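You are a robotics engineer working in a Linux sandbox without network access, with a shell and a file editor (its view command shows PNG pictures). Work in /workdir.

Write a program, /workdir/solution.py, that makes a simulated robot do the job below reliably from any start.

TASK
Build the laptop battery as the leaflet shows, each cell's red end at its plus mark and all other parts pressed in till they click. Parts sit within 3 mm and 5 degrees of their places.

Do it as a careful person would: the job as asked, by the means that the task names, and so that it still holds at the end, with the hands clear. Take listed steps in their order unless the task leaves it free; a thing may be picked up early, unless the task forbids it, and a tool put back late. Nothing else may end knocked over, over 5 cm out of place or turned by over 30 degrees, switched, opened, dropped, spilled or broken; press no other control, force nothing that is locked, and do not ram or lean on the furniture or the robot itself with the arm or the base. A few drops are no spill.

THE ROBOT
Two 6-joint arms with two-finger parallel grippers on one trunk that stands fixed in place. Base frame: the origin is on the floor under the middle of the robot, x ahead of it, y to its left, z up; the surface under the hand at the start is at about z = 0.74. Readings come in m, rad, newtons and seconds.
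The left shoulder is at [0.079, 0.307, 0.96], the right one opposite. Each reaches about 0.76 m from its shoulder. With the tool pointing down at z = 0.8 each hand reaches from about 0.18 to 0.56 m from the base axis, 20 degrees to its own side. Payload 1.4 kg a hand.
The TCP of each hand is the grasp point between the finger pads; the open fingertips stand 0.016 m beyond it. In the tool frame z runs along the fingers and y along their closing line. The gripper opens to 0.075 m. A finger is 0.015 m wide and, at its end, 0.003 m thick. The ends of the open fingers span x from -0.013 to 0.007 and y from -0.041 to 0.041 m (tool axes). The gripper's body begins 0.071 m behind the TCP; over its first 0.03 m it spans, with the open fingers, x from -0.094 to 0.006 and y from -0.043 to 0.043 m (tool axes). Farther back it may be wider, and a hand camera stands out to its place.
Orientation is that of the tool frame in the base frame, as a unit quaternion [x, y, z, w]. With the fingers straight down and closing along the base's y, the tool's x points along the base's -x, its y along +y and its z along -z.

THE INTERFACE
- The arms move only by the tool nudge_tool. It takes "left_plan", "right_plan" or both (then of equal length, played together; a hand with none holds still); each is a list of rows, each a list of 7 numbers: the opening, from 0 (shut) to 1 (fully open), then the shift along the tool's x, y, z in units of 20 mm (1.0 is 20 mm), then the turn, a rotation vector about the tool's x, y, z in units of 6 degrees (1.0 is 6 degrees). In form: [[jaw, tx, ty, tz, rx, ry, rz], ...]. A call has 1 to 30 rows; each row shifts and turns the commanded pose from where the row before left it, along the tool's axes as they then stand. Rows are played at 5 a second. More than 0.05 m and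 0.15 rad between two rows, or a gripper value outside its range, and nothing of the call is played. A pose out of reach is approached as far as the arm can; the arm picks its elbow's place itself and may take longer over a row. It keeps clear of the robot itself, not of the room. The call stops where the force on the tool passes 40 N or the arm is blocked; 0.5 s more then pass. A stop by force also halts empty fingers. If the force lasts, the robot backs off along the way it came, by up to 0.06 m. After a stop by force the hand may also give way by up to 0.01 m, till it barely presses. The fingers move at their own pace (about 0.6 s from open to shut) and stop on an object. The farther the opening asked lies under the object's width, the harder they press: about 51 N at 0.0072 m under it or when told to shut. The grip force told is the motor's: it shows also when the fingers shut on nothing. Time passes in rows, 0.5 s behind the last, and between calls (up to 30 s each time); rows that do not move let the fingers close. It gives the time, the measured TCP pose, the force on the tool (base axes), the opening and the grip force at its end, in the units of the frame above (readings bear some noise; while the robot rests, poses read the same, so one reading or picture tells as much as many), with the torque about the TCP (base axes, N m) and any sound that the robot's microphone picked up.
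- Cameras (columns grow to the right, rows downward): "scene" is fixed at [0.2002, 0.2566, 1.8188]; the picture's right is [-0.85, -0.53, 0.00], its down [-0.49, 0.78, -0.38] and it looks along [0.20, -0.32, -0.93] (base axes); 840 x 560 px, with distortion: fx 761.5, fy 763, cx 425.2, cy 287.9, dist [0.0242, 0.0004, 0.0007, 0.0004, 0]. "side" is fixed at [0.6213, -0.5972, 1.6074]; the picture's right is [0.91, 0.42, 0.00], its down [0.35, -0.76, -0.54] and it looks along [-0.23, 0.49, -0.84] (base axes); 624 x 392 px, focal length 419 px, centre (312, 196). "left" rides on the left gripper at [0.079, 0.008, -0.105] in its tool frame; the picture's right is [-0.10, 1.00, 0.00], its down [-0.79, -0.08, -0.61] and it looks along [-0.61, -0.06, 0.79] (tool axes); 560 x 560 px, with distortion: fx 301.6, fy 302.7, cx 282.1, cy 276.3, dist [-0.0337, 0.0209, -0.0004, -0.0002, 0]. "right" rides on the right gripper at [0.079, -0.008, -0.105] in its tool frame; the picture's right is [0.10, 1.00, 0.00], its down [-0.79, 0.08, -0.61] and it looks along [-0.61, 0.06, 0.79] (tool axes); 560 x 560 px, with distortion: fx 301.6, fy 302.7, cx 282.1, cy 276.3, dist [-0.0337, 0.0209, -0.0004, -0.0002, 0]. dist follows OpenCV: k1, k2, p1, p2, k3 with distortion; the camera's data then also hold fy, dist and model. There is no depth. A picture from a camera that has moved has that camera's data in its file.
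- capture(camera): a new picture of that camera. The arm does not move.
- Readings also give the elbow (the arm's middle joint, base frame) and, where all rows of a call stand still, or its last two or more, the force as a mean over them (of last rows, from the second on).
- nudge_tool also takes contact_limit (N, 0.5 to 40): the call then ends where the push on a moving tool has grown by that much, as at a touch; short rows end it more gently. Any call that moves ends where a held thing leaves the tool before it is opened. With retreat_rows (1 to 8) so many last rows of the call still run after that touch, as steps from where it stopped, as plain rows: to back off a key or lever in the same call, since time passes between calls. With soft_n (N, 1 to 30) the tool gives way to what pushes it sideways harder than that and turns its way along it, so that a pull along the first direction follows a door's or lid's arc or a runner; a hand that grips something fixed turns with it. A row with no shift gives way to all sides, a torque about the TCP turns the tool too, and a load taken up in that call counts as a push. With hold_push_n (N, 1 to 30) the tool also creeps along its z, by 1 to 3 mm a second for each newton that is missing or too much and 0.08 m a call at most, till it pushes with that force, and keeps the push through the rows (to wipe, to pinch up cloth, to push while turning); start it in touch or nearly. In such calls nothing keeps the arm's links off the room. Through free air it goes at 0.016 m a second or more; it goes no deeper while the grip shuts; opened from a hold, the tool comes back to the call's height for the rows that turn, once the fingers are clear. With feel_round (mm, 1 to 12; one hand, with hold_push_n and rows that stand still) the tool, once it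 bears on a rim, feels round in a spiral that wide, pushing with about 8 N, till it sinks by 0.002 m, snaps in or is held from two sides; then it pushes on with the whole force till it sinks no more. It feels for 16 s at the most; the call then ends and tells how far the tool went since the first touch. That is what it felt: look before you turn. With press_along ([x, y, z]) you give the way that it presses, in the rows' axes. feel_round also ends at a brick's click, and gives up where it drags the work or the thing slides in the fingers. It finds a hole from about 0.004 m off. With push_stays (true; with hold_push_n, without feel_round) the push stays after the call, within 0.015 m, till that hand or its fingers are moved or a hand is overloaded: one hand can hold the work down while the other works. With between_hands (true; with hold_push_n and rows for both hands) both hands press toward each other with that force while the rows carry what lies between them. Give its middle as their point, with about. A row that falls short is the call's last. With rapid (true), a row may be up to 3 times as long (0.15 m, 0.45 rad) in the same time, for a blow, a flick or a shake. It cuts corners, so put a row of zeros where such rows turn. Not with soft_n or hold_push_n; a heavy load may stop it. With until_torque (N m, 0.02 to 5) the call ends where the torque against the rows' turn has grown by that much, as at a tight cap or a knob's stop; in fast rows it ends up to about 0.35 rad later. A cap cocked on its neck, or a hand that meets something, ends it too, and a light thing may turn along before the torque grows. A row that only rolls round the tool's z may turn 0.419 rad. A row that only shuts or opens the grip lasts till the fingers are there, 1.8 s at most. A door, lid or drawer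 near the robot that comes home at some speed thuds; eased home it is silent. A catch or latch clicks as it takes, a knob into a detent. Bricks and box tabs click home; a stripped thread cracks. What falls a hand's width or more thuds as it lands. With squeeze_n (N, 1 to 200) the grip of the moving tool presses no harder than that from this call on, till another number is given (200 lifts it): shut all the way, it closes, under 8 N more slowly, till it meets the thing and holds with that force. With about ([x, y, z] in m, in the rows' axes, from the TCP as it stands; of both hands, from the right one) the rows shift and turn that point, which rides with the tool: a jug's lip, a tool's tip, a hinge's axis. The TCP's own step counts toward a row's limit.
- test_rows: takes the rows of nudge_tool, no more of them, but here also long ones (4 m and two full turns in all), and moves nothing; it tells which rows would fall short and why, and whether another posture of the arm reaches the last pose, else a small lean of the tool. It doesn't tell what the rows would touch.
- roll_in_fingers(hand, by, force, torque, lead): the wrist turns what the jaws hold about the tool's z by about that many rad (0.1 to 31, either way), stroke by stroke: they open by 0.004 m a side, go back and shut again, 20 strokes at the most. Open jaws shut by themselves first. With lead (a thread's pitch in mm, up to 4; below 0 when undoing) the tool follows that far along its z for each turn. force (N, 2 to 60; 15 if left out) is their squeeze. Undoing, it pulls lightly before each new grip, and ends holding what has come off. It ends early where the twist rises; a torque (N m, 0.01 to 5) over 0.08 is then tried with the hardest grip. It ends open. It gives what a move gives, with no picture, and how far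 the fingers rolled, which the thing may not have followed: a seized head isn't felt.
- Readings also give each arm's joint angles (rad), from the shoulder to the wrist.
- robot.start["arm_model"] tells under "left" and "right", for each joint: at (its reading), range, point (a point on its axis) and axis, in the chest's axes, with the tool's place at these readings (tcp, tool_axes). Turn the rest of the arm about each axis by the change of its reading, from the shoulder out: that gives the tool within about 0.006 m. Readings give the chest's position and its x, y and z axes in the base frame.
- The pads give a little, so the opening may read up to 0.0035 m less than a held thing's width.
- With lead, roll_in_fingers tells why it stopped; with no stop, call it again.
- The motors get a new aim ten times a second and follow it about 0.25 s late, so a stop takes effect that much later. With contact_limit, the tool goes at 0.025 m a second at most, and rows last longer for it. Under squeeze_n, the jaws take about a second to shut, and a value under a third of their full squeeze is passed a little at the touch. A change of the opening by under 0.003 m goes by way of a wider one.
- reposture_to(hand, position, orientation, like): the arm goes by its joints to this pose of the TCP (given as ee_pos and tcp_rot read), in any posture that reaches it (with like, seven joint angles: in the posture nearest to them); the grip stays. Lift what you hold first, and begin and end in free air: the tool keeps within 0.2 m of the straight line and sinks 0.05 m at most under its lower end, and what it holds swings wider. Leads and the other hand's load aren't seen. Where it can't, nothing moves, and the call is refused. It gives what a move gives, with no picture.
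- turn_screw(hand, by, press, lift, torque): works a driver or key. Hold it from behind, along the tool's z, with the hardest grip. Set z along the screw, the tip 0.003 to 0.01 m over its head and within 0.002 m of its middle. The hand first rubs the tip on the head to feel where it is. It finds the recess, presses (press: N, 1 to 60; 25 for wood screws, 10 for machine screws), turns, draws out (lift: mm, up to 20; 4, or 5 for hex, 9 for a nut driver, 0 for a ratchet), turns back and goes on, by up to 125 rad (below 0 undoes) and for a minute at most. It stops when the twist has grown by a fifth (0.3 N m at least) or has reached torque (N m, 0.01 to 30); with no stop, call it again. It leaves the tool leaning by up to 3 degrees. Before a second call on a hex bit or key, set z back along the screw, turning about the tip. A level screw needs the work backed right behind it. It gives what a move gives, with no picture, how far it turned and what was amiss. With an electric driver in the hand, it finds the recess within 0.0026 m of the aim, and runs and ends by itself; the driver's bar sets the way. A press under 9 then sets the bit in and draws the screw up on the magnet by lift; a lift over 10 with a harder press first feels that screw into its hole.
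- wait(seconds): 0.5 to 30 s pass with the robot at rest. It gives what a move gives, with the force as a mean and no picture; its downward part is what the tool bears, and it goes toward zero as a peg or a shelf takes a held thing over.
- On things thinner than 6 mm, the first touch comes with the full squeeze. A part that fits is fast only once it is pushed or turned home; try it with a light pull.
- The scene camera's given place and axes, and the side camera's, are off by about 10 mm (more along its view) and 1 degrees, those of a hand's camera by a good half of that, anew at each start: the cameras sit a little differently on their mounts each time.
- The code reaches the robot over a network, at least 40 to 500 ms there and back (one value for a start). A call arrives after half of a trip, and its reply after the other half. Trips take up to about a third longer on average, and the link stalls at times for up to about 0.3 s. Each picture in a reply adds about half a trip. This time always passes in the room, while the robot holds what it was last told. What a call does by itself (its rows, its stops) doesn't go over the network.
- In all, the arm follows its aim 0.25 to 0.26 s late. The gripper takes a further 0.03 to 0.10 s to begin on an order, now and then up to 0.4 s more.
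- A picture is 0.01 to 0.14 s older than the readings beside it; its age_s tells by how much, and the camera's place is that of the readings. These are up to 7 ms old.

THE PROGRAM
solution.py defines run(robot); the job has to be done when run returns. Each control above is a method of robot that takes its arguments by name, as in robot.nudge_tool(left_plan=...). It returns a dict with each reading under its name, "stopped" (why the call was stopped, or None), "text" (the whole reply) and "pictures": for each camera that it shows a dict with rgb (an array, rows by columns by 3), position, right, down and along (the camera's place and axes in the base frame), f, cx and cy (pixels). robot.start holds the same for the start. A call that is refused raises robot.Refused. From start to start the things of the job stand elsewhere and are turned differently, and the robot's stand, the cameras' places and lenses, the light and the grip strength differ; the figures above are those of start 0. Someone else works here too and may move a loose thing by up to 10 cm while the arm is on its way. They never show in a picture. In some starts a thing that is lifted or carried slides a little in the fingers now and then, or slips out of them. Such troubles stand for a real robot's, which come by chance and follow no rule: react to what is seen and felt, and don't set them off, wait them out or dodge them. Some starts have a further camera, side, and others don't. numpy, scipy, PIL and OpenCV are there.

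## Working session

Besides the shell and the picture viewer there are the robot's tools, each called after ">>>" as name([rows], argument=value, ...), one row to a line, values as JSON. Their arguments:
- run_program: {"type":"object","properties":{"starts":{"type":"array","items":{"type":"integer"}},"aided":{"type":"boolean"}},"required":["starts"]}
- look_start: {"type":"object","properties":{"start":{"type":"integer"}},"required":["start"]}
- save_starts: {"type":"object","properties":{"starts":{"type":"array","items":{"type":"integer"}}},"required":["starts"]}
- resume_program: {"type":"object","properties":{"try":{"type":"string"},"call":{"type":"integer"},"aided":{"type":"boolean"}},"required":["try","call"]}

Start 0 reads:
clock: 0.0
left_ee_pos: [0.299, 0.403, 0.9569]
left_tcp_rot: [-0.001, 1.0, 0.003, -0.003]
left_force: [0.3, -0.4, -0.3]
left_moment: [0.01, -0.04, -0.01]
left_opening: 0.0749
left_gripper_force: 0.0
left_joint angles: [-0.344, 0.117, 0.0, 1.794, 1.234, 1.58, -0.342]
left_elbow: [0.108, 0.3169, 1.2219]
right_ee_pos: [0.3008, -0.2551, 0.9593]
right_tcp_rot: [0.0, 1.0, 0.004, 0.003]
right_force: [0.4, -0.9, -0.3]
right_moment: [0.0, -0.04, 0.0]
right_opening: 0.0749
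right_gripper_force: 0.0
right_joint angles: [0.152, 0.059, 0.0, 1.845, 1.229, 1.562, 0.152]
right_elbow: [0.0949, -0.295, 1.2238]
chest position: [-0.0001, -0.0001, 0.96]
chest axes: [[1.0, -0.0004, 0.0], [0.0004, 1.0, 0.0], [0.0, 0.0, 1.0]]
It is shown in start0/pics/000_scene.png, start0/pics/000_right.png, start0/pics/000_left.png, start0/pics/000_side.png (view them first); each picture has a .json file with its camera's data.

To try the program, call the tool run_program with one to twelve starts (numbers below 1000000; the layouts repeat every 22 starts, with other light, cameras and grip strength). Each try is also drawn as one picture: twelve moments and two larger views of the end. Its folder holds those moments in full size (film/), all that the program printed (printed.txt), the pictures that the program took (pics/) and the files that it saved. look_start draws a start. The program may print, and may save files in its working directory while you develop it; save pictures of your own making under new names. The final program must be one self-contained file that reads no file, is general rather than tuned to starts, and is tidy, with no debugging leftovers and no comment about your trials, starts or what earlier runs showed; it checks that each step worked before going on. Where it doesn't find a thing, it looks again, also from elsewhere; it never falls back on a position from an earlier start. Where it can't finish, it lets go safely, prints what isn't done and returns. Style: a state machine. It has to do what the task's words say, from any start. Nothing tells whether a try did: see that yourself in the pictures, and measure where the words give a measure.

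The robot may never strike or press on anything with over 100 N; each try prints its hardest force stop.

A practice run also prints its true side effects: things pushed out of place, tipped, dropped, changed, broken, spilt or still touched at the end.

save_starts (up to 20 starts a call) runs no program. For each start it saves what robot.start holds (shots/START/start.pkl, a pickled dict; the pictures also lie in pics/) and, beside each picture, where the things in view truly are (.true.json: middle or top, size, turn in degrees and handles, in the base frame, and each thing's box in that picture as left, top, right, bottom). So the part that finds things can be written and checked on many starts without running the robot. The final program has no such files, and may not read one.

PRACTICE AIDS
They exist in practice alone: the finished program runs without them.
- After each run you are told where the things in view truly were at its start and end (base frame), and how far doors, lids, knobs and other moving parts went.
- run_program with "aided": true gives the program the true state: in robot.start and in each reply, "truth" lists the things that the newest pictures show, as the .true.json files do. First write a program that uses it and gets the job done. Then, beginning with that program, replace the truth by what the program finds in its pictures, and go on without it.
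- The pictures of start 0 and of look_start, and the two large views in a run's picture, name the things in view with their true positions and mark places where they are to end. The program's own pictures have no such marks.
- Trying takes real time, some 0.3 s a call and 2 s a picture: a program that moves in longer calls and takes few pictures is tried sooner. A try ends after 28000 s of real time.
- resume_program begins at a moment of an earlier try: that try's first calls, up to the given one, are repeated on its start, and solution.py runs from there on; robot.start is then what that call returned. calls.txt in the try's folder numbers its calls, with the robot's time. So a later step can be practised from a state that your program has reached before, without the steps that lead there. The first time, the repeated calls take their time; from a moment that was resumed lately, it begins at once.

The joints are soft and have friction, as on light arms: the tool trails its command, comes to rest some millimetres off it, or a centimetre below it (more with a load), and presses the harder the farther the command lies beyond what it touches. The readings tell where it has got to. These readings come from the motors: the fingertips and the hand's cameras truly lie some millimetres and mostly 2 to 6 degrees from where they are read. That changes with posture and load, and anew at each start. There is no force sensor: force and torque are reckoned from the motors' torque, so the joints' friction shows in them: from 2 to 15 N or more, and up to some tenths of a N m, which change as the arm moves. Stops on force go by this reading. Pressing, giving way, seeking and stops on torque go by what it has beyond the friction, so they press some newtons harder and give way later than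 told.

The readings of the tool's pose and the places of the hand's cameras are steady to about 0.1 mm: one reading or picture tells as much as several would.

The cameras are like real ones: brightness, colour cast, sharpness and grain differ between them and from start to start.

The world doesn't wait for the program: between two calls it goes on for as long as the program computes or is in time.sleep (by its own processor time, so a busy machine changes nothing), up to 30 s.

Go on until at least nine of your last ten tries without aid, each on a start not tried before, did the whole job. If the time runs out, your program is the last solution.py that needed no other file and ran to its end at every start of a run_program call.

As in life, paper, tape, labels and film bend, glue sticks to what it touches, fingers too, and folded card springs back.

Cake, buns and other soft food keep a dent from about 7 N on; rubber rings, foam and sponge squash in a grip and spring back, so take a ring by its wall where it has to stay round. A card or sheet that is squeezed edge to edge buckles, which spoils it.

```bash
cd /workdir; ls -laR . | head -50; for f in start0/pics/*.json; do echo $f; cat $f; echo; done; nproc; free -g; python3 -V; pip list 2>/dev/null
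```

```text
.:
total 16
drwxr-xr-x  4 agent agent 4096 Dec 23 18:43 .
drwxr-xr-x 22 root  root  4096 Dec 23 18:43 ..
drwxr-xr-x  2 agent agent 4096 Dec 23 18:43 pics
drwxr-xr-x  3 agent agent 4096 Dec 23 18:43 start0

./pics:
total 8
drwxr-xr-x 2 agent agent 4096 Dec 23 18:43 .
drwxr-xr-x 4 agent agent 4096 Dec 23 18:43 ..

./start0:
total 12
drwxr-xr-x 3 agent agent 4096 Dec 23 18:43 .
drwxr-xr-x 4 agent agent 4096 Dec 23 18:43 ..
drwxr-xr-x 2 agent agent 4096 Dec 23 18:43 pics

./start0/pics:
total 1976
drwxr-xr-x 2 agent agent   4096 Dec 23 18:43 .
drwxr-xr-x 3 agent agent   4096 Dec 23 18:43 ..
-rw-r--r-- 1 agent agent    278 Jan  1  1970 000_left.json
-rw-r--r-- 1 agent agent 363561 Jan  1  1970 000_left.png
-rw-r--r-- 1 agent agent    277 Jan  1  1970 000_right.json
-rw-r--r-- 1 agent agent 407888 Jan  1  1970 000_right.png
-rw-r--r-- 1 agent agent    276 Jan  1  1970 000_scene.json
-rw-r--r-- 1 agent agent 810033 Jan  1  1970 000_scene.png
-rw-r--r-- 1 agent agent    196 Jan  1  1970 000_side.json
-rw-r--r-- 1 agent agent 412405 Jan  1  1970 000_side.png
start0/pics/000_left.json
{"position": [0.2199, 0.4099, 1.0629], "right": [0.0945, 0.9956, 0.0063], "down": [0.7907, -0.0788, 0.607], "along": [0.6048, -0.0523, -0.7947], "f": 301.6, "cx": 282.1, "cy": 276.3, "fy": 302.7, "dist": [-0.0337, 0.0209, -0.0004, -0.0002, 0], "model": "radial", "age_s": 0.022}
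start0/pics/000_right.json
{"position": [0.2201, -0.2641, 1.0642], "right": [-0.0987, 0.995, 0.0073], "down": [0.7829, 0.0731, 0.6179], "along": [0.6143, 0.0668, -0.7863], "f": 301.6, "cx": 282.1, "cy": 276.3, "fy": 302.7, "dist": [-0.0337, 0.0209, -0.0004, -0.0002, 0], "model": "radial", "age_s": 0.04}
start0/pics/000_scene.json
{"position": [0.2002, 0.2566, 1.8188], "right": [-0.8456, -0.5337, 0.0], "down": [-0.4945, 0.7835, -0.3764], "along": [0.2009, -0.3183, -0.9265], "f": 761.5, "cx": 425.2, "cy": 287.9, "fy": 763.0, "dist": [0.0242, 0.0004, 0.0007, 0.0004, 0], "model": "radial", "age_s": 0.051}
start0/pics/000_side.json
{"position": [0.6213, -0.5972, 1.6074], "right": [0.9068, 0.4216, 0.0], "down": [0.3545, -0.7627, -0.541], "along": [-0.2281, 0.4906, -0.841], "f": 419.4, "cx": 312.0, "cy": 196.0, "age_s": 0.082}
2
               total        used        free      shared  buff/cache   available
Mem:               3           0           3           0           0           3
Swap:              0           0           0
Python 3.13.15
```

View /workdir/start0/pics/000_scene.png

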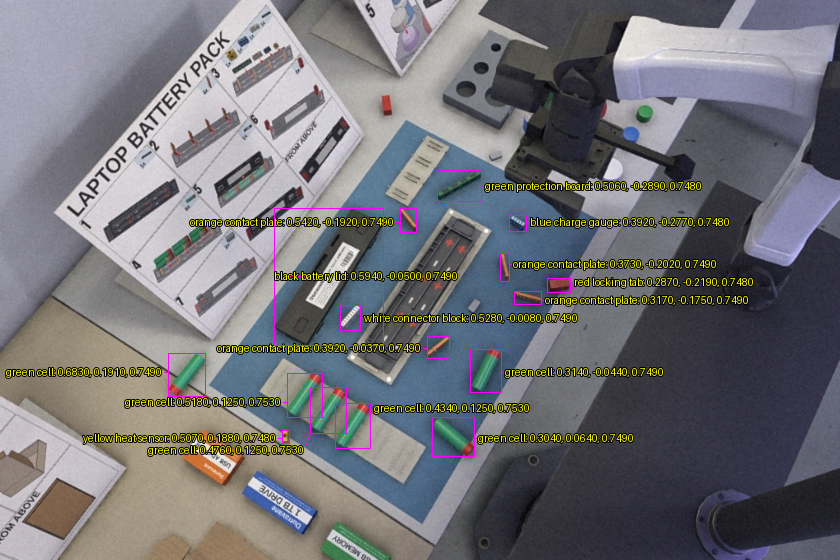

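View /workdir/start0/pics/000_right.png

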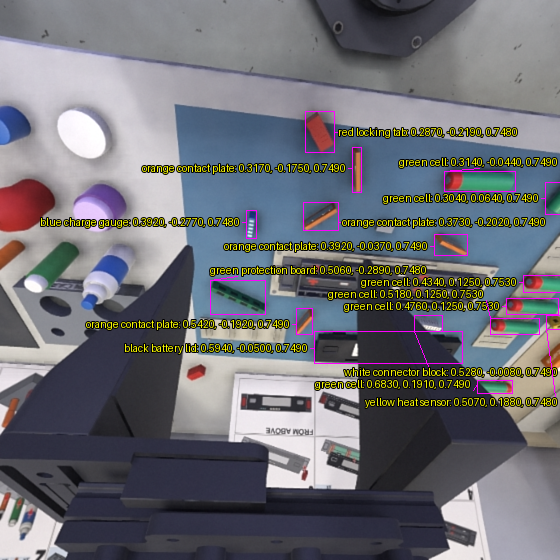

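View /workdir/start0/pics/000_left.png

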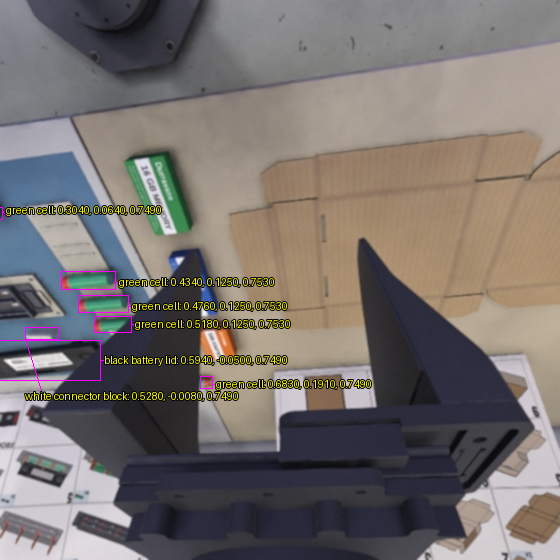

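View /workdir/start0/pics/000_side.png

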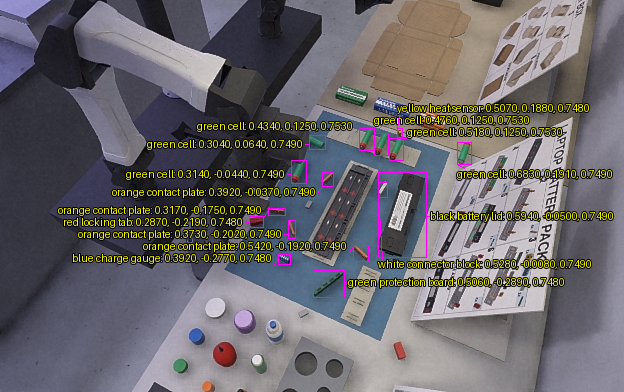

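>>> save_starts(starts=[0,1,2,3,4,5,6,7,8,9,10,11,12,13,14,15,16,17,18,19])

```text
shots/0: start.pkl, pics/000_scene.true.json, pics/000_right.true.json, pics/000_left.true.json, pics/000_side.true.json
shots/1: start.pkl, pics/000_scene.true.json, pics/000_right.true.json, pics/000_left.true.json, pics/000_side.true.json
shots/2: start.pkl, pics/000_scene.true.json, pics/000_right.true.json, pics/000_left.true.json, pics/000_side.true.json
shots/3: start.pkl, pics/000_scene.true.json, pics/000_right.true.json, pics/000_left.true.json, pics/000_side.true.json
shots/4: start.pkl, pics/000_scene.true.json, pics/000_right.true.json, pics/000_left.true.json, pics/000_side.true.json
shots/5: start.pkl, pics/000_scene.true.json, pics/000_right.true.json, pics/000_left.true.json, pics/000_side.true.json
shots/6: start.pkl, pics/000_scene.true.json, pics/000_right.true.json, pics/000_left.true.json, pics/000_side.true.json
shots/7: start.pkl, pics/000_scene.true.json, pics/000_right.true.json, pics/000_left.true.json, pics/000_side.true.json
shots/8: start.pkl, pics/000_scene.true.json, pics/000_right.true.json, pics/000_left.true.json, pics/000_side.true.json
shots/9: start.pkl, pics/000_scene.true.json, pics/000_right.true.json, pics/000_left.true.json, pics/000_side.true.json
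shots/10: start.pkl, pics/000_scene.true.json, pics/000_right.true.json, pics/000_left.true.json, pics/000_side.true.json
shots/11: start.pkl, pics/000_scene.true.json, pics/000_right.true.json, pics/000_left.true.json, pics/000_side.true.json
shots/12: start.pkl, pics/000_scene.true.json, pics/000_right.true.json, pics/000_left.true.json, pics/000_side.true.json
shots/13: start.pkl, pics/000_scene.true.json, pics/000_right.true.json, pics/000_left.true.json, pics/000_side.true.json
shots/14: start.pkl, pics/000_scene.true.json, pics/000_right.true.json, pics/000_left.true.json, pics/000_side.true.json
shots/15: start.pkl, pics/000_scene.true.json, pics/000_right.true.json, pics/000_left.true.json, pics/000_side.true.json
shots/16: start.pkl, pics/000_scene.true.json, pics/000_right.true.json, pics/000_left.true.json, pics/000_side.true.json
shots/17: start.pkl, pics/000_scene.true.json, pics/000_right.true.json, pics/000_left.true.json, pics/000_side.true.json
shots/18: start.pkl, pics/000_scene.true.json, pics/000_right.true.json, pics/000_left.true.json, pics/000_side.true.json
shots/19: start.pkl, pics/000_scene.true.json, pics/000_right.true.json, pics/000_left.true.json, pics/000_side.true.json
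```

>>> look_start(start=1)

```text
clock: 0.0
left_ee_pos: [0.2505, 0.1114, 1.0194]
left_tcp_rot: [0.003, 1.0, 0.002, 0.004]
left_force: [0.0, -0.4, 0.3]
left_moment: [0.02, 0.0, -0.01]
left_opening: 0.0749
left_gripper_force: 0.1
left_joint angles: [0.681, 0.115, 0.0, 1.546, 1.477, 1.578, 0.677]
left_elbow: [0.0991, 0.2681, 1.2222]
right_ee_pos: [0.3014, -0.1443, 0.9881]
right_tcp_rot: [0.0, 1.0, 0.004, 0.001]
right_force: [0.5, 0.3, -0.3]
right_moment: [0.01, 0.0, 0.0]
right_opening: 0.0749
right_gripper_force: 0.1
right_joint angles: [0.496, 0.197, 0.0, 1.576, 1.363, 1.564, 0.496]
right_elbow: [0.123, -0.2661, 1.2191]
chest position: [-0.0, -0.0001, 0.9602]
chest axes: [[1.0, -0.0004, 0.0], [0.0004, 1.0, 0.0], [0.0, 0.0, 1.0]]
pictures: runs/002_start1/pics/000_scene.png, runs/002_start1/pics/000_right.png, runs/002_start1/pics/000_left.png, runs/002_start1/pics/000_side.png
```

```bash
cd /workdir; ls shots/0/pics shots/1/pics; cat shots/0/pics/000_scene.true.json; echo; python3 -c "
import pickle
d=pickle.load(open('shots/0/start.pkl','rb'))
for k,v in d.items():
    if k=='pictures':
        for c,p in v.items(): print(c,{a:(b if a!='rgb' else b.shape) for a,b in p.items()})
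    else: print(k,':',v)
"; python3 -c "import numpy, scipy, cv2, PIL; print(numpy.__version__, scipy.__version__, cv2.__version__, PIL.__version__)"; python3 -c "import matplotlib"; python3 -c "import torch"; which gcc g++ cc
```

```text
shots/0/pics:
000_left.json
000_left.png
000_left.true.json
000_right.json
000_right.png
000_right.true.json
000_scene.json
000_scene.png
000_scene.true.json
000_side.json
000_side.png
000_side.true.json

shots/1/pics:
000_left.json
000_left.png
000_left.true.json
000_right.json
000_right.png
000_right.true.json
000_scene.json
000_scene.png
000_scene.true.json
000_side.json
000_side.png
000_side.true.json
{"time_s": 0.0, "things": [{"name": "green cell", "centre": [0.304, 0.064, 0.749], "size": [0.065, 0.018, 0.018], "yaw": 171.0, "tilt": 0, "foot_top_z": [0.74, 0.758], "box": [432, 417, 474, 456]}, {"name": "green cell", "centre": [0.314, -0.044, 0.749], "size": [0.065, 0.018, 0.018], "yaw": -85.0, "tilt": 0, "foot_top_z": [0.74, 0.758], "box": [470, 349, 501, 392]}, {"name": "green cell", "centre": [0.434, 0.125, 0.753], "size": [0.065, 0.018, 0.018], "yaw": -90.0, "tilt": 0, "foot_top_z": [0.744, 0.762], "box": [335, 403, 370, 448]}, {"name": "green cell", "centre": [0.476, 0.125, 0.753], "size": [0.065, 0.018, 0.018], "yaw": -90.0, "tilt": 0, "foot_top_z": [0.744, 0.762], "box": [310, 387, 346, 433]}, {"name": "green cell", "centre": [0.518, 0.125, 0.753], "size": [0.065, 0.018, 0.018], "yaw": -90.0, "tilt": 1, "foot_top_z": [0.744, 0.762], "box": [287, 373, 322, 417]}, {"name": "green cell", "centre": [0.683, 0.191, 0.749], "size": [0.065, 0.018, 0.018], "yaw": 89.0, "tilt": 4, "foot_top_z": [0.739, 0.759], "box": [168, 353, 205, 396]}, {"name": "orange contact plate", "centre": [0.373, -0.202, 0.749], "size": [0.005, 0.04, 0.018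], "yaw": 42.0, "tilt": 0, "foot_top_z": [0.74, 0.758], "box": [500, 253, 509, 281]}, {"name": "orange contact plate", "centre": [0.392, -0.037, 0.749], "size": [0.005, 0.04, 0.018], "yaw": 162.0, "tilt": 0, "foot_top_z": [0.74, 0.758], "box": [427, 336, 449, 358]}, {"name": "orange contact plate", "centre": [0.542, -0.192, 0.749], "size": [0.005, 0.04, 0.018], "yaw": 68.0, "tilt": 0, "foot_top_z": [0.74, 0.758], "box": [400, 208, 416, 232]}, {"name": "orange contact plate", "centre": [0.317, -0.175, 0.749], "size": [0.005, 0.04, 0.018], "yaw": 106.0, "tilt": 0, "foot_top_z": [0.74, 0.758], "box": [514, 291, 541, 304]}, {"name": "green protection board", "centre": [0.506, -0.289, 0.748], "size": [0.08, 0.007, 0.016], "yaw": 63.0, "tilt": 0, "foot_top_z": [0.74, 0.756], "box": [437, 170, 481, 201]}, {"name": "white connector block", "centre": [0.528, -0.008, 0.749], "size": [0.038, 0.007, 0.018], "yaw": -97.0, "tilt": 0, "foot_top_z": [0.74, 0.758], "box": [340, 305, 360, 330]}, {"name": "blue charge gauge", "centre": [0.392, -0.277, 0.748], "size": [0.026, 0.007, 0.017], "yaw": -4.0, "tilt": 0, "foot_top_z": [0.74, 0.757], "box": [509, 215, 526, 231]}, {"name": "yellow heat sensor", "centre": [0.507, 0.188, 0.748], "size": [0.016, 0.007, 0.017], "yaw": -55.0, "tilt": 0, "foot_top_z": [0.74, 0.757], "box": [282, 430, 289, 443]}, {"name": "black battery lid", "centre": [0.594, -0.05, 0.749], "size": [0.23, 0.06, 0.018], "yaw": -87.0, "tilt": 0, "foot_top_z": [0.74, 0.758], "box": [274, 208, 383, 345]}, {"name": "red locking tab", "centre": [0.287, -0.219, 0.748], "size": [0.014, 0.03, 0.016], "yaw": 129.0, "tilt": 0, "foot_top_z": [0.74, 0.756], "box": [547, 278, 570, 292]}]}
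stopped : None
text : clock: 0.0
left_ee_pos: [0.299, 0.403, 0.9569]
left_tcp_rot: [-0.001, 1.0, 0.003, -0.003]
left_force: [0.3, -0.4, -0.3]
left_moment: [0.01, -0.04, -0.01]
left_opening: 0.0749
left_gripper_force: 0.0
left_joint angles: [-0.344, 0.117, 0.0, 1.794, 1.234, 1.58, -0.342]
left_elbow: [0.108, 0.3169, 1.2219]
right_ee_pos: [0.3008, -0.2551, 0.9593]
right_tcp_rot: [0.0, 1.0, 0.004, 0.003]
right_force: [0.4, -0.9, -0.3]
right_moment: [0.0, -0.04, 0.0]
right_opening: 0.0749
right_gripper_force: 0.0
right_joint angles: [0.152, 0.059, 0.0, 1.845, 1.229, 1.562, 0.152]
right_elbow: [0.0949, -0.295, 1.2238]
chest position: [-0.0001, -0.0001, 0.96]
chest axes: [[1.0, -0.0004, 0.0], [0.0004, 1.0, 0.0], [0.0, 0.0, 1.0]]
clock : 0.0
left_ee_pos : [0.299, 0.403, 0.9569]
left_tcp_rot : [-0.001, 1.0, 0.003, -0.003]
left_force : [0.3, -0.4, -0.3]
left_moment : [0.01, -0.04, -0.01]
left_opening : 0.0749
left_gripper_force : 0.0
left_joint angles : [-0.344, 0.117, 0.0, 1.794, 1.234, 1.58, -0.342]
left_elbow : [0.108, 0.3169, 1.2219]
right_ee_pos : [0.3008, -0.2551, 0.9593]
right_tcp_rot : [0.0, 1.0, 0.004, 0.003]
right_force : [0.4, -0.9, -0.3]
right_moment : [0.0, -0.04, 0.0]
right_opening : 0.0749
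right_gripper_force : 0.0
right_joint angles : [0.152, 0.059, 0.0, 1.845, 1.229, 1.562, 0.152]
right_elbow : [0.0949, -0.295, 1.2238]
chest position : [-0.0001, -0.0001, 0.96]
chest axes : [[1.0, -0.0004, 0.0], [0.0004, 1.0, 0.0], [0.0, 0.0, 1.0]]
scene {'position': array([0.2002, 0.2566, 1.8188]), 'right': array([-0.8456, -0.5337,  0.    ]), 'down': array([-0.4945,  0.7835, -0.3764]), 'along': array([ 0.2009, -0.3183, -0.9265]), 'f': 761.5, 'cx': 425.2, 'cy': 287.9, 'fy': 763.0, 'dist': array([0.0242, 0.0004, 0.0007, 0.0004, 0.    ]), 'model': 'radial', 'age_s': 0.051, 'rgb': (560, 840, 3)}
right {'position': array([ 0.2201, -0.2641,  1.0642]), 'right': array([-0.0987,  0.995 ,  0.0073]), 'down': array([0.7829, 0.0731, 0.6179]), 'along': array([ 0.6143,  0.0668, -0.7863]), 'f': 301.6, 'cx': 282.1, 'cy': 276.3, 'fy': 302.7, 'dist': array([-0.0337,  0.0209, -0.0004, -0.0002,  0.    ]), 'model': 'radial', 'age_s': 0.04, 'rgb': (560, 560, 3)}
left {'position': array([0.2199, 0.4099, 1.0629]), 'right': array([0.0945, 0.9956, 0.0063]), 'down': array([ 0.7907, -0.0788,  0.607 ]), 'along': array([ 0.6048, -0.0523, -0.7947]), 'f': 301.6, 'cx': 282.1, 'cy': 276.3, 'fy': 302.7, 'dist': array([-0.0337,  0.0209, -0.0004, -0.0002,  0.    ]), 'model': 'radial', 'age_s': 0.022, 'rgb': (560, 560, 3)}
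side {'position': array([ 0.6213, -0.5972,  1.6074]), 'right': array([0.9068, 0.4216, 0.    ]), 'down': array([ 0.3545, -0.7627, -0.541 ]), 'along': array([-0.2281,  0.4906, -0.841 ]), 'f': 419.4, 'cx': 312.0, 'cy': 196.0, 'age_s': 0.082, 'rgb': (392, 624, 3)}
arm_model : {'left': {'at': [-0.3447, 0.11711, 0.0, 1.79402, 1.2336, 1.58005, -0.34278], 'range': [[-2.58309, 3.01942], [-1.53589, 2.05949], [0.0, 0.0], [0.03491, 3.05433], [-1.53589, 1.53589], [0.03491, 3.10669], [-2.05949, 2.05949]], 'point': [[0.06, 0.3, -0.0409], [0.0788, 0.3067, 0.0], [0.0788, 0.3067, 0.0], [0.1079, 0.3172, 0.2622], [0.3441, 0.402, 0.237], [0.381, 0.4153, 0.1628], [0.3437, 0.4022, 0.1277]], 'axis': [[0.0, 0.0, -1.0], [-0.3379, 0.9412, 0.0], [0.0, 0.0, 0.0], [-0.3379, 0.9412, 0.0], [-0.3379, 0.9412, 0.0], [0.9412, 0.3379, -0.0031], [0.0061, -0.0077, 1.0]], 'slides': [False, False, False, False, False, False, False], 'tcp': [0.2989, 0.4031, -0.0031], 'tool_axes': [[-1.0, -0.002, 0.0061], [-0.0019, 1.0, 0.0077], [-0.0061, 0.0077, -1.0]]}, 'right': {'at': [0.15237, 0.05934, 0.0, 1.84516, 1.22941, 1.56277, 0.15237], 'range': [[-2.58309, 3.01942], [-1.53589, 2.05949], [0.0, 0.0], [0.03491, 3.05433], [-1.53589, 1.53589], [0.03491, 3.10669], [-2.05949, 2.05949]], 'point': [[0.06, -0.3, -0.0409], [0.0798, -0.2969, 0.0], [0.0798, -0.2969, 0.0], [0.0952, -0.2946, 0.2635], [0.3435, -0.2564, 0.24], [0.3831, -0.2504, 0.1663], [0.3443, -0.2561, 0.1307]], 'axis': [[0.0, 0.0, 1.0], [-0.1518, 0.9884, 0.0], [0.0, 0.0, 0.0], [-0.1518, 0.9884, 0.0], [-0.1518, 0.9884, 0.0], [-0.9884, -0.1518, -0.0077], [0.0064, 0.0091, -0.9999]], 'slides': [False, False, False, False, False, False, False], 'tcp': [0.3011, -0.2549, -0.0006], 'tool_axes': [[-1.0, 0.0, -0.0064], [0.0, 1.0, 0.0091], [0.0064, 0.0091, -0.9999]]}}
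2.3.5 1.16.1 4.12.0 12.3.0Traceback (most recent call last):
  File "<string>", line 1, in <module>
    import matplotlib
ModuleNotFoundError: No module named 'matplotlib'
Traceback (most recent call last):
  File "<string>", line 1, in <module>
    import torch
ModuleNotFoundError: No module named 'torch'
which: no gcc in (/usr/local/sbin:/usr/local/bin:/usr/sbin:/usr/bin:/sbin:/bin)
which: no g++ in (/usr/local/sbin:/usr/local/bin:/usr/sbin:/usr/bin:/sbin:/bin)
which: no cc in (/usr/local/sbin:/usr/local/bin:/usr/sbin:/usr/bin:/sbin:/bin)
```

View /workdir/runs/002_start1/pics/000_scene.png

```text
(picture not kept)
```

View /workdir/shots/0/pics/000_scene.png

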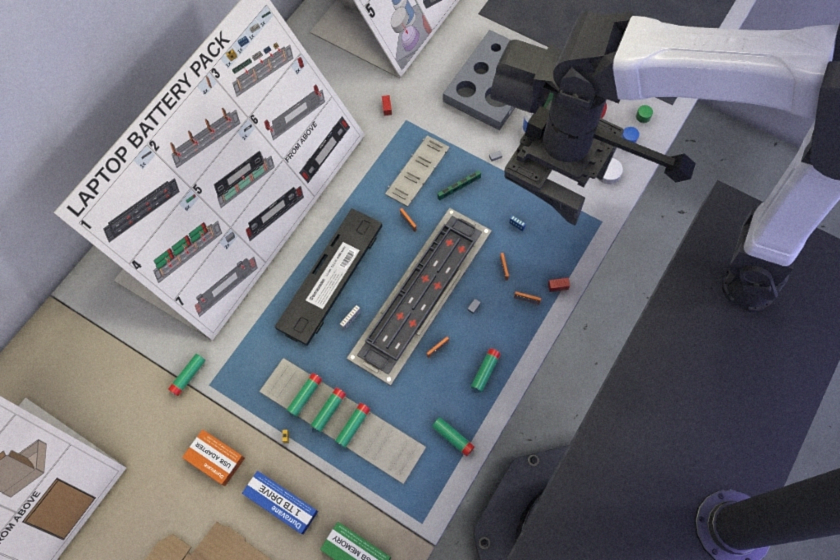

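```bash
cd /workdir; mkdir -p v; cat > peek.py <<'E'
import json,glob,pickle,collections
for s in range(20):
    th={}
    for f in sorted(glob.glob(f'shots/{s}/pics/*.true.json')):
        for t in json.load(open(f))['things']:
            th[(t['name'],tuple(t['centre']))]=t
    d=pickle.load(open(f'shots/{s}/start.pkl','rb'))
    print('==',s,list(d['pictures']),d['left_ee_pos'],d['right_ee_pos'],d['chest position'], d['chest axes'][0])
    c=collections.defaultdict(list)
    for (n,p),t in th.items(): c[n].append((p,t['yaw'],t['tilt'], {k:v for k,v in t.items() if k not in ('name','centre','yaw','tilt','box','foot_top_z','size')}))
    for n,v in c.items(): print('  ',n,' '.join('(%.3f %.3f %.3f|%d,%d)%s'%(*p,y,ti,e or '') for p,y,ti,e in v))
E
python3 peek.py | head -150
python3 -c "
from PIL import Image
im=Image.open('shots/0/pics/000_scene.png').crop((40,0,380,350)).resize((1360,1400),Image.LANCZOS).rotate(-40,Image.BICUBIC,expand=False); im.save('v/a.png')
"
```

```text
== 0 ['scene', 'right', 'left', 'side'] [0.299, 0.403, 0.9569] [0.3008, -0.2551, 0.9593] [-0.0001, -0.0001, 0.96] [1.0, -0.0004, 0.0]
   green cell (0.304 0.064 0.749|171,0) (0.314 -0.044 0.749|-85,0) (0.434 0.125 0.753|-90,0) (0.476 0.125 0.753|-90,0) (0.518 0.125 0.753|-90,1) (0.683 0.191 0.749|89,4)
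   orange contact plate (0.373 -0.202 0.749|42,0) (0.392 -0.037 0.749|162,0) (0.542 -0.192 0.749|68,0) (0.317 -0.175 0.749|106,0)
   green protection board (0.506 -0.289 0.748|63,0)
   white connector block (0.528 -0.008 0.749|-97,0)
   blue charge gauge (0.392 -0.277 0.748|-4,0)
   yellow heat sensor (0.507 0.188 0.748|-55,0)
   black battery lid (0.594 -0.050 0.749|-87,0)
   red locking tab (0.287 -0.219 0.748|129,0)
== 1 ['scene', 'right', 'left', 'side'] [0.2505, 0.1114, 1.0194] [0.3014, -0.1443, 0.9881] [-0.0, -0.0001, 0.9602] [1.0, -0.0004, 0.0]
   green cell (0.250 0.070 0.749|-178,0) (0.268 0.245 0.749|-125,1) (0.331 0.218 0.752|-84,15) (0.376 0.175 0.753|-90,0) (0.418 0.175 0.753|-90,1) (0.531 0.207 0.749|-29,40)
   orange contact plate (0.536 -0.220 0.749|80,0) (0.336 -0.250 0.749|94,0) (0.284 -0.215 0.749|114,0) (0.417 -0.335 0.749|-51,0)
   green protection board (0.202 -0.145 0.748|53,0)
   white connector block (0.357 -0.295 0.749|-8,0)
   blue charge gauge (0.276 0.032 0.748|155,0)
   yellow heat sensor (0.293 -0.172 0.748|-6,0)
   black battery lid (0.519 -0.016 0.749|-84,0)
   red locking tab (0.283 -0.277 0.748|-39,0)
== 2 ['scene', 'right', 'left', 'side'] [0.3425, 0.2018, 0.9595] [0.3092, -0.1224, 0.9603] [-0.0001, 0.0, 0.9599] [1.0, -0.0004, 0.0]
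   green cell (0.251 0.184 0.749|-176,0) (0.298 0.257 0.753|-75,15) (0.364 0.330 0.749|180,121) (0.428 0.185 0.753|119,68) (0.544 0.179 0.749|174,0) (0.613 0.240 0.749|138,0)
   orange contact plate (0.539 -0.177 0.753|-76,0) (0.416 -0.230 0.749|74,0) (0.310 -0.042 0.749|-10,0) (0.338 -0.144 0.749|159,0)
   green protection board (0.300 0.106 0.748|-47,0)
   white connector block (0.257 -0.063 0.749|170,0)
   blue charge gauge (0.242 0.081 0.748|101,0)
   yellow heat sensor (0.382 0.157 0.748|158,0)
   black battery lid (0.570 0.021 0.749|-89,0)
   red locking tab (0.261 -0.117 0.748|97,0)
== 3 ['scene', 'right', 'left', 'side'] [0.3379, 0.2052, 0.988] [0.2581, -0.0865, 1.0151] [-0.0, -0.0, 0.9599] [1.0, -0.0004, 0.0]
   green cell (0.245 0.287 0.749|41,0) (0.320 0.327 0.751|88,4) (0.384 0.275 0.753|-90,0) (0.426 0.275 0.753|-90,0) (0.468 0.275 0.753|-90,1) (0.579 0.242 0.749|26,0)
   orange contact plate (0.461 0.011 0.749|159,0) (0.345 0.029 0.749|161,0) (0.614 0.145 0.749|138,0) (0.426 -0.139 0.749|-21,0)
   green protection board (0.367 -0.209 0.748|10,0)
   white connector block (0.310 -0.016 0.749|101,0)
   blue charge gauge (0.257 -0.230 0.748|24,0)
   yellow heat sensor (0.325 0.168 0.748|85,0)
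   black battery lid (0.530 0.071 0.749|-86,0)
   red locking tab (0.250 -0.050 0.748|-7,0)
== 4 ['scene', 'right', 'left', 'side'] [0.3051, 0.1337, 0.9595] [0.303, -0.1371, 0.994] [0.0, 0.0, 0.9599] [1.0, -0.0004, 0.0]
   green cell (0.293 0.191 0.749|108,0) (0.298 0.079 0.749|76,0) (0.434 0.150 0.753|-90,13) (0.469 0.133 0.753|90,7) (0.518 0.175 0.753|-90,1) (0.668 0.162 0.749|47,0)
   orange contact plate (0.312 -0.085 0.749|68,0) (0.300 -0.214 0.749|70,0) (0.488 -0.322 0.749|-128,0) (0.410 -0.258 0.749|-97,0)
   green protection board (0.390 -0.011 0.748|-99,0)
   white connector block (0.350 0.082 0.749|112,0)
   blue charge gauge (0.356 0.029 0.748|61,0)
   yellow heat sensor (0.368 -0.163 0.748|-6,0)
   black battery lid (0.601 -0.013 0.749|-88,0)
   red locking tab (0.289 -0.046 0.748|88,0)
== 5 ['scene', 'right', 'left', 'side'] [0.2811, 0.4366, 1.0] [0.2887, -0.1664, 1.0167] [0.0001, -0.0, 0.9602] [1.0, -0.0004, 0.0]
   green cell (0.374 0.241 0.749|39,0) (0.442 0.175 0.753|-90,0) (0.484 0.175 0.753|-90,0) (0.526 0.175 0.753|-90,0) (0.592 0.144 0.753|-123,15) (0.695 0.224 0.749|2,0)
   orange contact plate (0.551 -0.250 0.749|-176,0) (0.559 -0.303 0.749|-101,0) (0.360 -0.265 0.749|178,0) (0.695 -0.187 0.749|179,0)
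   green protection board (0.472 -0.300 0.748|60,0)
   white connector block (0.416 -0.014 0.749|71,0)
   blue charge gauge (0.715 -0.287 0.748|-21,0)
   yellow heat sensor (0.325 -0.141 0.748|105,0)
   black battery lid (0.630 -0.015 0.749|-90,0)
   red locking tab (0.572 -0.103 0.748|152,0)
== 6 ['scene', 'right', 'left', 'side'] [0.3105, 0.1197, 0.9602] [0.305, -0.1314, 0.9921] [0.0001, -0.0002, 0.9599] [1.0, -0.0004, 0.0]
   green cell (0.241 0.244 0.749|-143,0) (0.289 0.158 0.749|-112,0) (0.384 0.275 0.753|-90,0) (0.426 0.275 0.753|-90,0) (0.468 0.275 0.753|-90,1) (0.510 0.275 0.753|-90,0)
   orange contact plate (0.287 -0.212 0.749|173,0) (0.335 -0.179 0.749|-73,0) (0.624 -0.155 0.749|152,0) (0.464 -0.238 0.749|-114,0)
   green protection board (0.313 -0.002 0.748|-89,0)
   white connector block (0.492 -0.054 0.749|-30,0)
   blue charge gauge (0.349 -0.124 0.748|-35,0)
   yellow heat sensor (0.305 0.062 0.748|23,0)
   black battery lid (0.568 0.107 0.749|-71,0)
   red locking tab (0.394 -0.158 0.748|75,0)
== 7 ['scene', 'right', 'left', 'side'] [0.2854, 0.4304, 0.9566] [0.3083, -0.2413, 0.9597] [-0.0001, 0.0, 0.9602] [1.0, -0.0004, 0.0]
   green cell (0.354 0.132 0.751|-153,10) (0.435 0.196 0.749|144,20) (0.484 0.125 0.753|-90,0) (0.526 0.125 0.753|-90,0) (0.517 0.191 0.749|177,0) (0.568 0.130 0.753|-90,50)
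   orange contact plate (0.352 -0.346 0.749|133,0) (0.385 -0.158 0.749|18,0) (0.448 -0.017 0.749|151,0) (0.765 -0.336 0.749|15,0)
   green protection board (0.344 -0.022 0.748|88,0)
   white connector block (0.441 -0.278 0.749|-127,0)
   blue charge gauge (0.341 -0.277 0.748|85,0)
   yellow heat sensor (0.377 0.073 0.748|51,0)
   black battery lid (0.630 -0.065 0.749|-90,0)
   red locking tab (0.505 -0.306 0.748|38,0)
== 8 ['scene', 'right', 'left', 'side'] [0.273, 0.4489, 0.9588] [0.3143, -0.1274, 0.964] [-0.0001, 0.0001, 0.9601] [1.0, -0.0004, 0.0]
   green cell (0.267 0.207 0.752|-6,6) (0.342 0.225 0.753|-90,0) (0.384 0.225 0.753|-90,0) (0.426 0.225 0.753|-90,0) (0.468 0.225 0.753|-90,0) (0.633 0.284 0.749|-11,0)
   orange contact plate (0.561 0.201 0.749|42,0) (0.423 -0.216 0.749|-160,0) (0.590 -0.071 0.749|15,0) (0.341 -0.058 0.749|11,0)
   green protection board (0.279 -0.120 0.748|22,0)
   white connector block (0.338 -0.257 0.749|120,0)
   blue charge gauge (0.603 -0.308 0.748|-2,0)
   yellow heat sensor (0.595 0.131 0.748|116,0)
   black battery lid (0.530 0.035 0.749|-90,0)
   red locking tab (0.466 0.022 0.748|-160,0)
== 9 ['scene', 'right', 'left', 'side'] [0.3155, 0.096, 0.9596] [0.3008, -0.1456, 0.982] [0.0001, -0.0, 0.9599] [1.0, -0.0004, 0.0]
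   green cell (0.322 0.250 0.749|-31,34) (0.257 0.080 0.749|-79,0) (0.363 0.244 0.749|90,11) (0.403 0.185 0.753|102,34) (0.468 0.175 0.753|-90,1) (0.584 0.210 0.749|-30,0)
   orange contact plate (0.611 -0.210 0.749|-156,0) (0.370 -0.314 0.749|-16,0) (0.262 -0.243 0.749|138,0) (0.478 -0.011 0.749|-20,0)
   green protection board (0.407 -0.283 0.748|-97,0)
   white connector block (0.337 -0.017 0.749|-167,0)
   blue charge gauge (0.302 -0.126 0.748|5,0)
   yellow heat sensor (0.326 -0.065 0.748|37,0)
   black battery lid (0.537 -0.006 0.749|-91,0)
   red locking tab (0.648 -0.337 0.748|18,0)
== 10 ['scene', 'right', 'left', 'side'] [0.3181, 0.1001, 0.9606] [0.3463, -0.1871, 0.9593] [-0.0002, 0.0, 0.9598] [1.0, -0.0004, 0.0]
   green cell (0.218 0.112 0.749|-120,0) (0.283 0.319 0.752|-107,5) (0.334 0.275 0.753|-90,0) (0.386 0.234 0.752|118,9) (0.521 0.323 0.749|15,0) (0.513 0.251 0.749|79,0)
   orange contact plate (0.543 0.182 0.749|169,0) (0.234 -0.021 0.749|119,0) (0.592 -0.181 0.749|-82,0) (0.536 -0.149 0.749|154,0)
   green protection board (0.253 -0.091 0.748|145,0)
   white connector block (0.211 0.052 0.749|-158,0)
   blue charge gauge (0.349 -0.140 0.748|-94,0)
   yellow heat sensor (0.183 -0.055 0.748|99,0)
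   black battery lid (0.469 0.070 0.749|-91,0)
   red locking tab (0.299 -0.175 0.748|150,0)
== 11 ['scene', 'right', 'left', 'side'] [0.2909, 0.422, 0.9907] [0.3254, -0.2224, 0.9595] [0.0001, 0.0, 0.9599] [1.0, -0.0004, 0.0]
   green cell (0.365 0.028 0.749|-40,0) (0.436 0.084 0.749|122,0) (0.454 0.194 0.754|-151,14) (0.526 0.175 0.753|-90,0) (0.568 0.195 0.753|-90,13) (0.631 0.209 0.753|59,7)
   orange contact plate (0.568 -0.120 0.749|18,0) (0.415 -0.196 0.749|-17,0) (0.461 -0.267 0.749|-88,0) (0.725 -0.183 0.749|133,0)
   green protection board (0.339 0.231 0.748|-158,0)
   white connector block (0.421 -0.339 0.749|168,0)
   blue charge gauge (0.567 -0.245 0.748|84,0)
   yellow heat sensor (0.415 -0.120 0.748|16,0)
   black battery lid (0.648 -0.005 0.749|-100,0)
   red locking tab (0.356 -0.137 0.748|-121,0)
== 12 ['scene', 'right', 'left', 'side'] [0.2917, 0.1623, 1.026] [0.2888, -0.4222, 0.9573] [-0.0, -0.0001, 0.9599] [1.0, -0.0004, 0.0]
   green cell (0.262 0.203 0.749|28,0) (0.342 0.275 0.753|-90,0) (0.384 0.275 0.753|-90,0) (0.426 0.275 0.753|-90,0) (0.468 0.275 0.753|-90,1) (0.600 0.338 0.749|-36,142)
   orange contact plate (0.509 -0.230 0.749|31,0) (0.484 0.187 0.749|163,0) (0.264 0.061 0.749|-25,0) (0.509 -0.131 0.753|98,0)
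   green protection board (0.473 0.013 0.748|96,0)
   white connector block (0.258 -0.025 0.749|75,0)
   blue charge gauge (0.342 -0.193 0.748|-55,0)
   yellow heat sensor (0.324 0.079 0.748|32,0)
   black battery lid (0.554 0.094 0.749|-81,0)
   red locking tab (0.412 -0.198 0.748|116,0)
== 13 ['scene', 'right', 'left', 'side'] [0.355, 0.1711, 0.9596] [0.2754, -0.4465, 1.0114] [-0.0002, -0.0002, 0.9601] [1.0, -0.0004, 0.0]
   green cell (0.348 0.312 0.749|111,0) (0.412 0.226 0.752|-66,21) (0.459 0.340 0.749|165,0) (0.474 0.239 0.752|-66,6) (0.568 0.275 0.753|-90,0) (0.630 0.346 0.749|-21,11)
   orange contact plate (0.361 -0.126 0.749|-91,0) (0.747 -0.208 0.749|18,0) (0.473 -0.133 0.749|105,0) (0.569 -0.006 0.749|137,0)
   green protection board (0.358 -0.247 0.748|-2,0)
   white connector block (0.429 0.014 0.749|73,0)
   blue charge gauge (0.523 -0.136 0.748|60,0)
   yellow heat sensor (0.333 0.011 0.748|55,0)
   black battery lid (0.648 0.096 0.749|-82,0)
   red locking tab (0.477 -0.170 0.748|53,0)
== 14 ['scene', 'right', 'left', 'side'] [0.3315, 0.296, 0.9591] [0.2717, -0.0185, 0.9604] [-0.0, 0.0, 0.9599] [1.0, -0.0004, 0.0]
   green cell (0.230 0.293 0.749|117,0) (0.322 0.133 0.749|145,0) (0.365 0.295 0.754|144,7) (0.426 0.275 0.753|-90,0) (0.492 0.229 0.752|-69,58) (0.541 0.345 0.749|63,21)
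   orange contact plate (0.548 -0.224 0.749|138,0) (0.452 -0.232 0.749|92,0) (0.483 -0.102 0.749|76,0) (0.583 -0.003 0.749|-146,0)
   green protection board (0.385 -0.143 0.748|-165,0)
   white connector block (0.367 -0.230 0.749|-8,0)
   blue charge gauge (0.219 0.161 0.748|8,0)
   yellow heat sensor (0.270 0.209 0.748|-151,0)
   black battery lid (0.504 0.055 0.749|-100,0)
   red locking tab (0.332 0.011 0.748|75,0)
== 15 ['scene', 'right', 'left', 'side'] [0.3416, 0.1992, 0.9592] [0.2701, -0.0446, 0.9598] [0.0, -0.0, 0.9599] [1.0, -0.0004, 0.0]
   green cell (0.236 0.343 0.749|149,0) (0.208 0.170 0.749|55,0) (0.319 0.289 0.754|-49,31) (0.376 0.275 0.753|-90,0) (0.418 0.275 0.753|-90,1) (0.478 0.294 0.754|5,8)
   orange contact plate (0.480 -0.232 0.749|-79,0) (0.251 -0.124 0.749|-41,0) (0.276 0.037 0.749|12,0) (0.245 -0.209 0.749|78,0)
   green protection board (0.188 0.065 0.748|106,0)
   white connector block (0.427 -0.168 0.749|-95,0)
   blue charge gauge (0.320 -0.159 0.748|173,0)
   yellow heat sensor (0.278 0.176 0.748|-99,0)
   black battery lid (0.508 0.050 0.749|-69,0)
   red locking tab (0.272 0.125 0.748|41,0)
== 16 ['scene', 'right', 'left', 'side'] [0.2903, 0.4215, 0.9806] [0.3549, -0.2842, 0.9594] [-0.0, 0.0001, 0.96] [1.0, -0.0004, 0.0]
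   green cell (0.372 0.023 0.749|163,0) (0.442 0.125 0.753|-90,0) (0.484 0.125 0.753|-90,0) (0.551 0.168 0.752|-40,12) (0.651 0.164 0.749|-79,169) (0.677 0.137 0.749|-106,4)
   orange contact plate (0.680 0.078 0.749|113,0) (0.416 -0.133 0.749|43,0) (0.569 -0.187 0.749|43,0) (0.367 -0.176 0.749|110,0)
   green protection board (0.344 0.114 0.748|-114,0)
   white connector block (0.561 -0.288 0.749|106,0)
   blue charge gauge (0.358 -0.102 0.748|-146,0)
```

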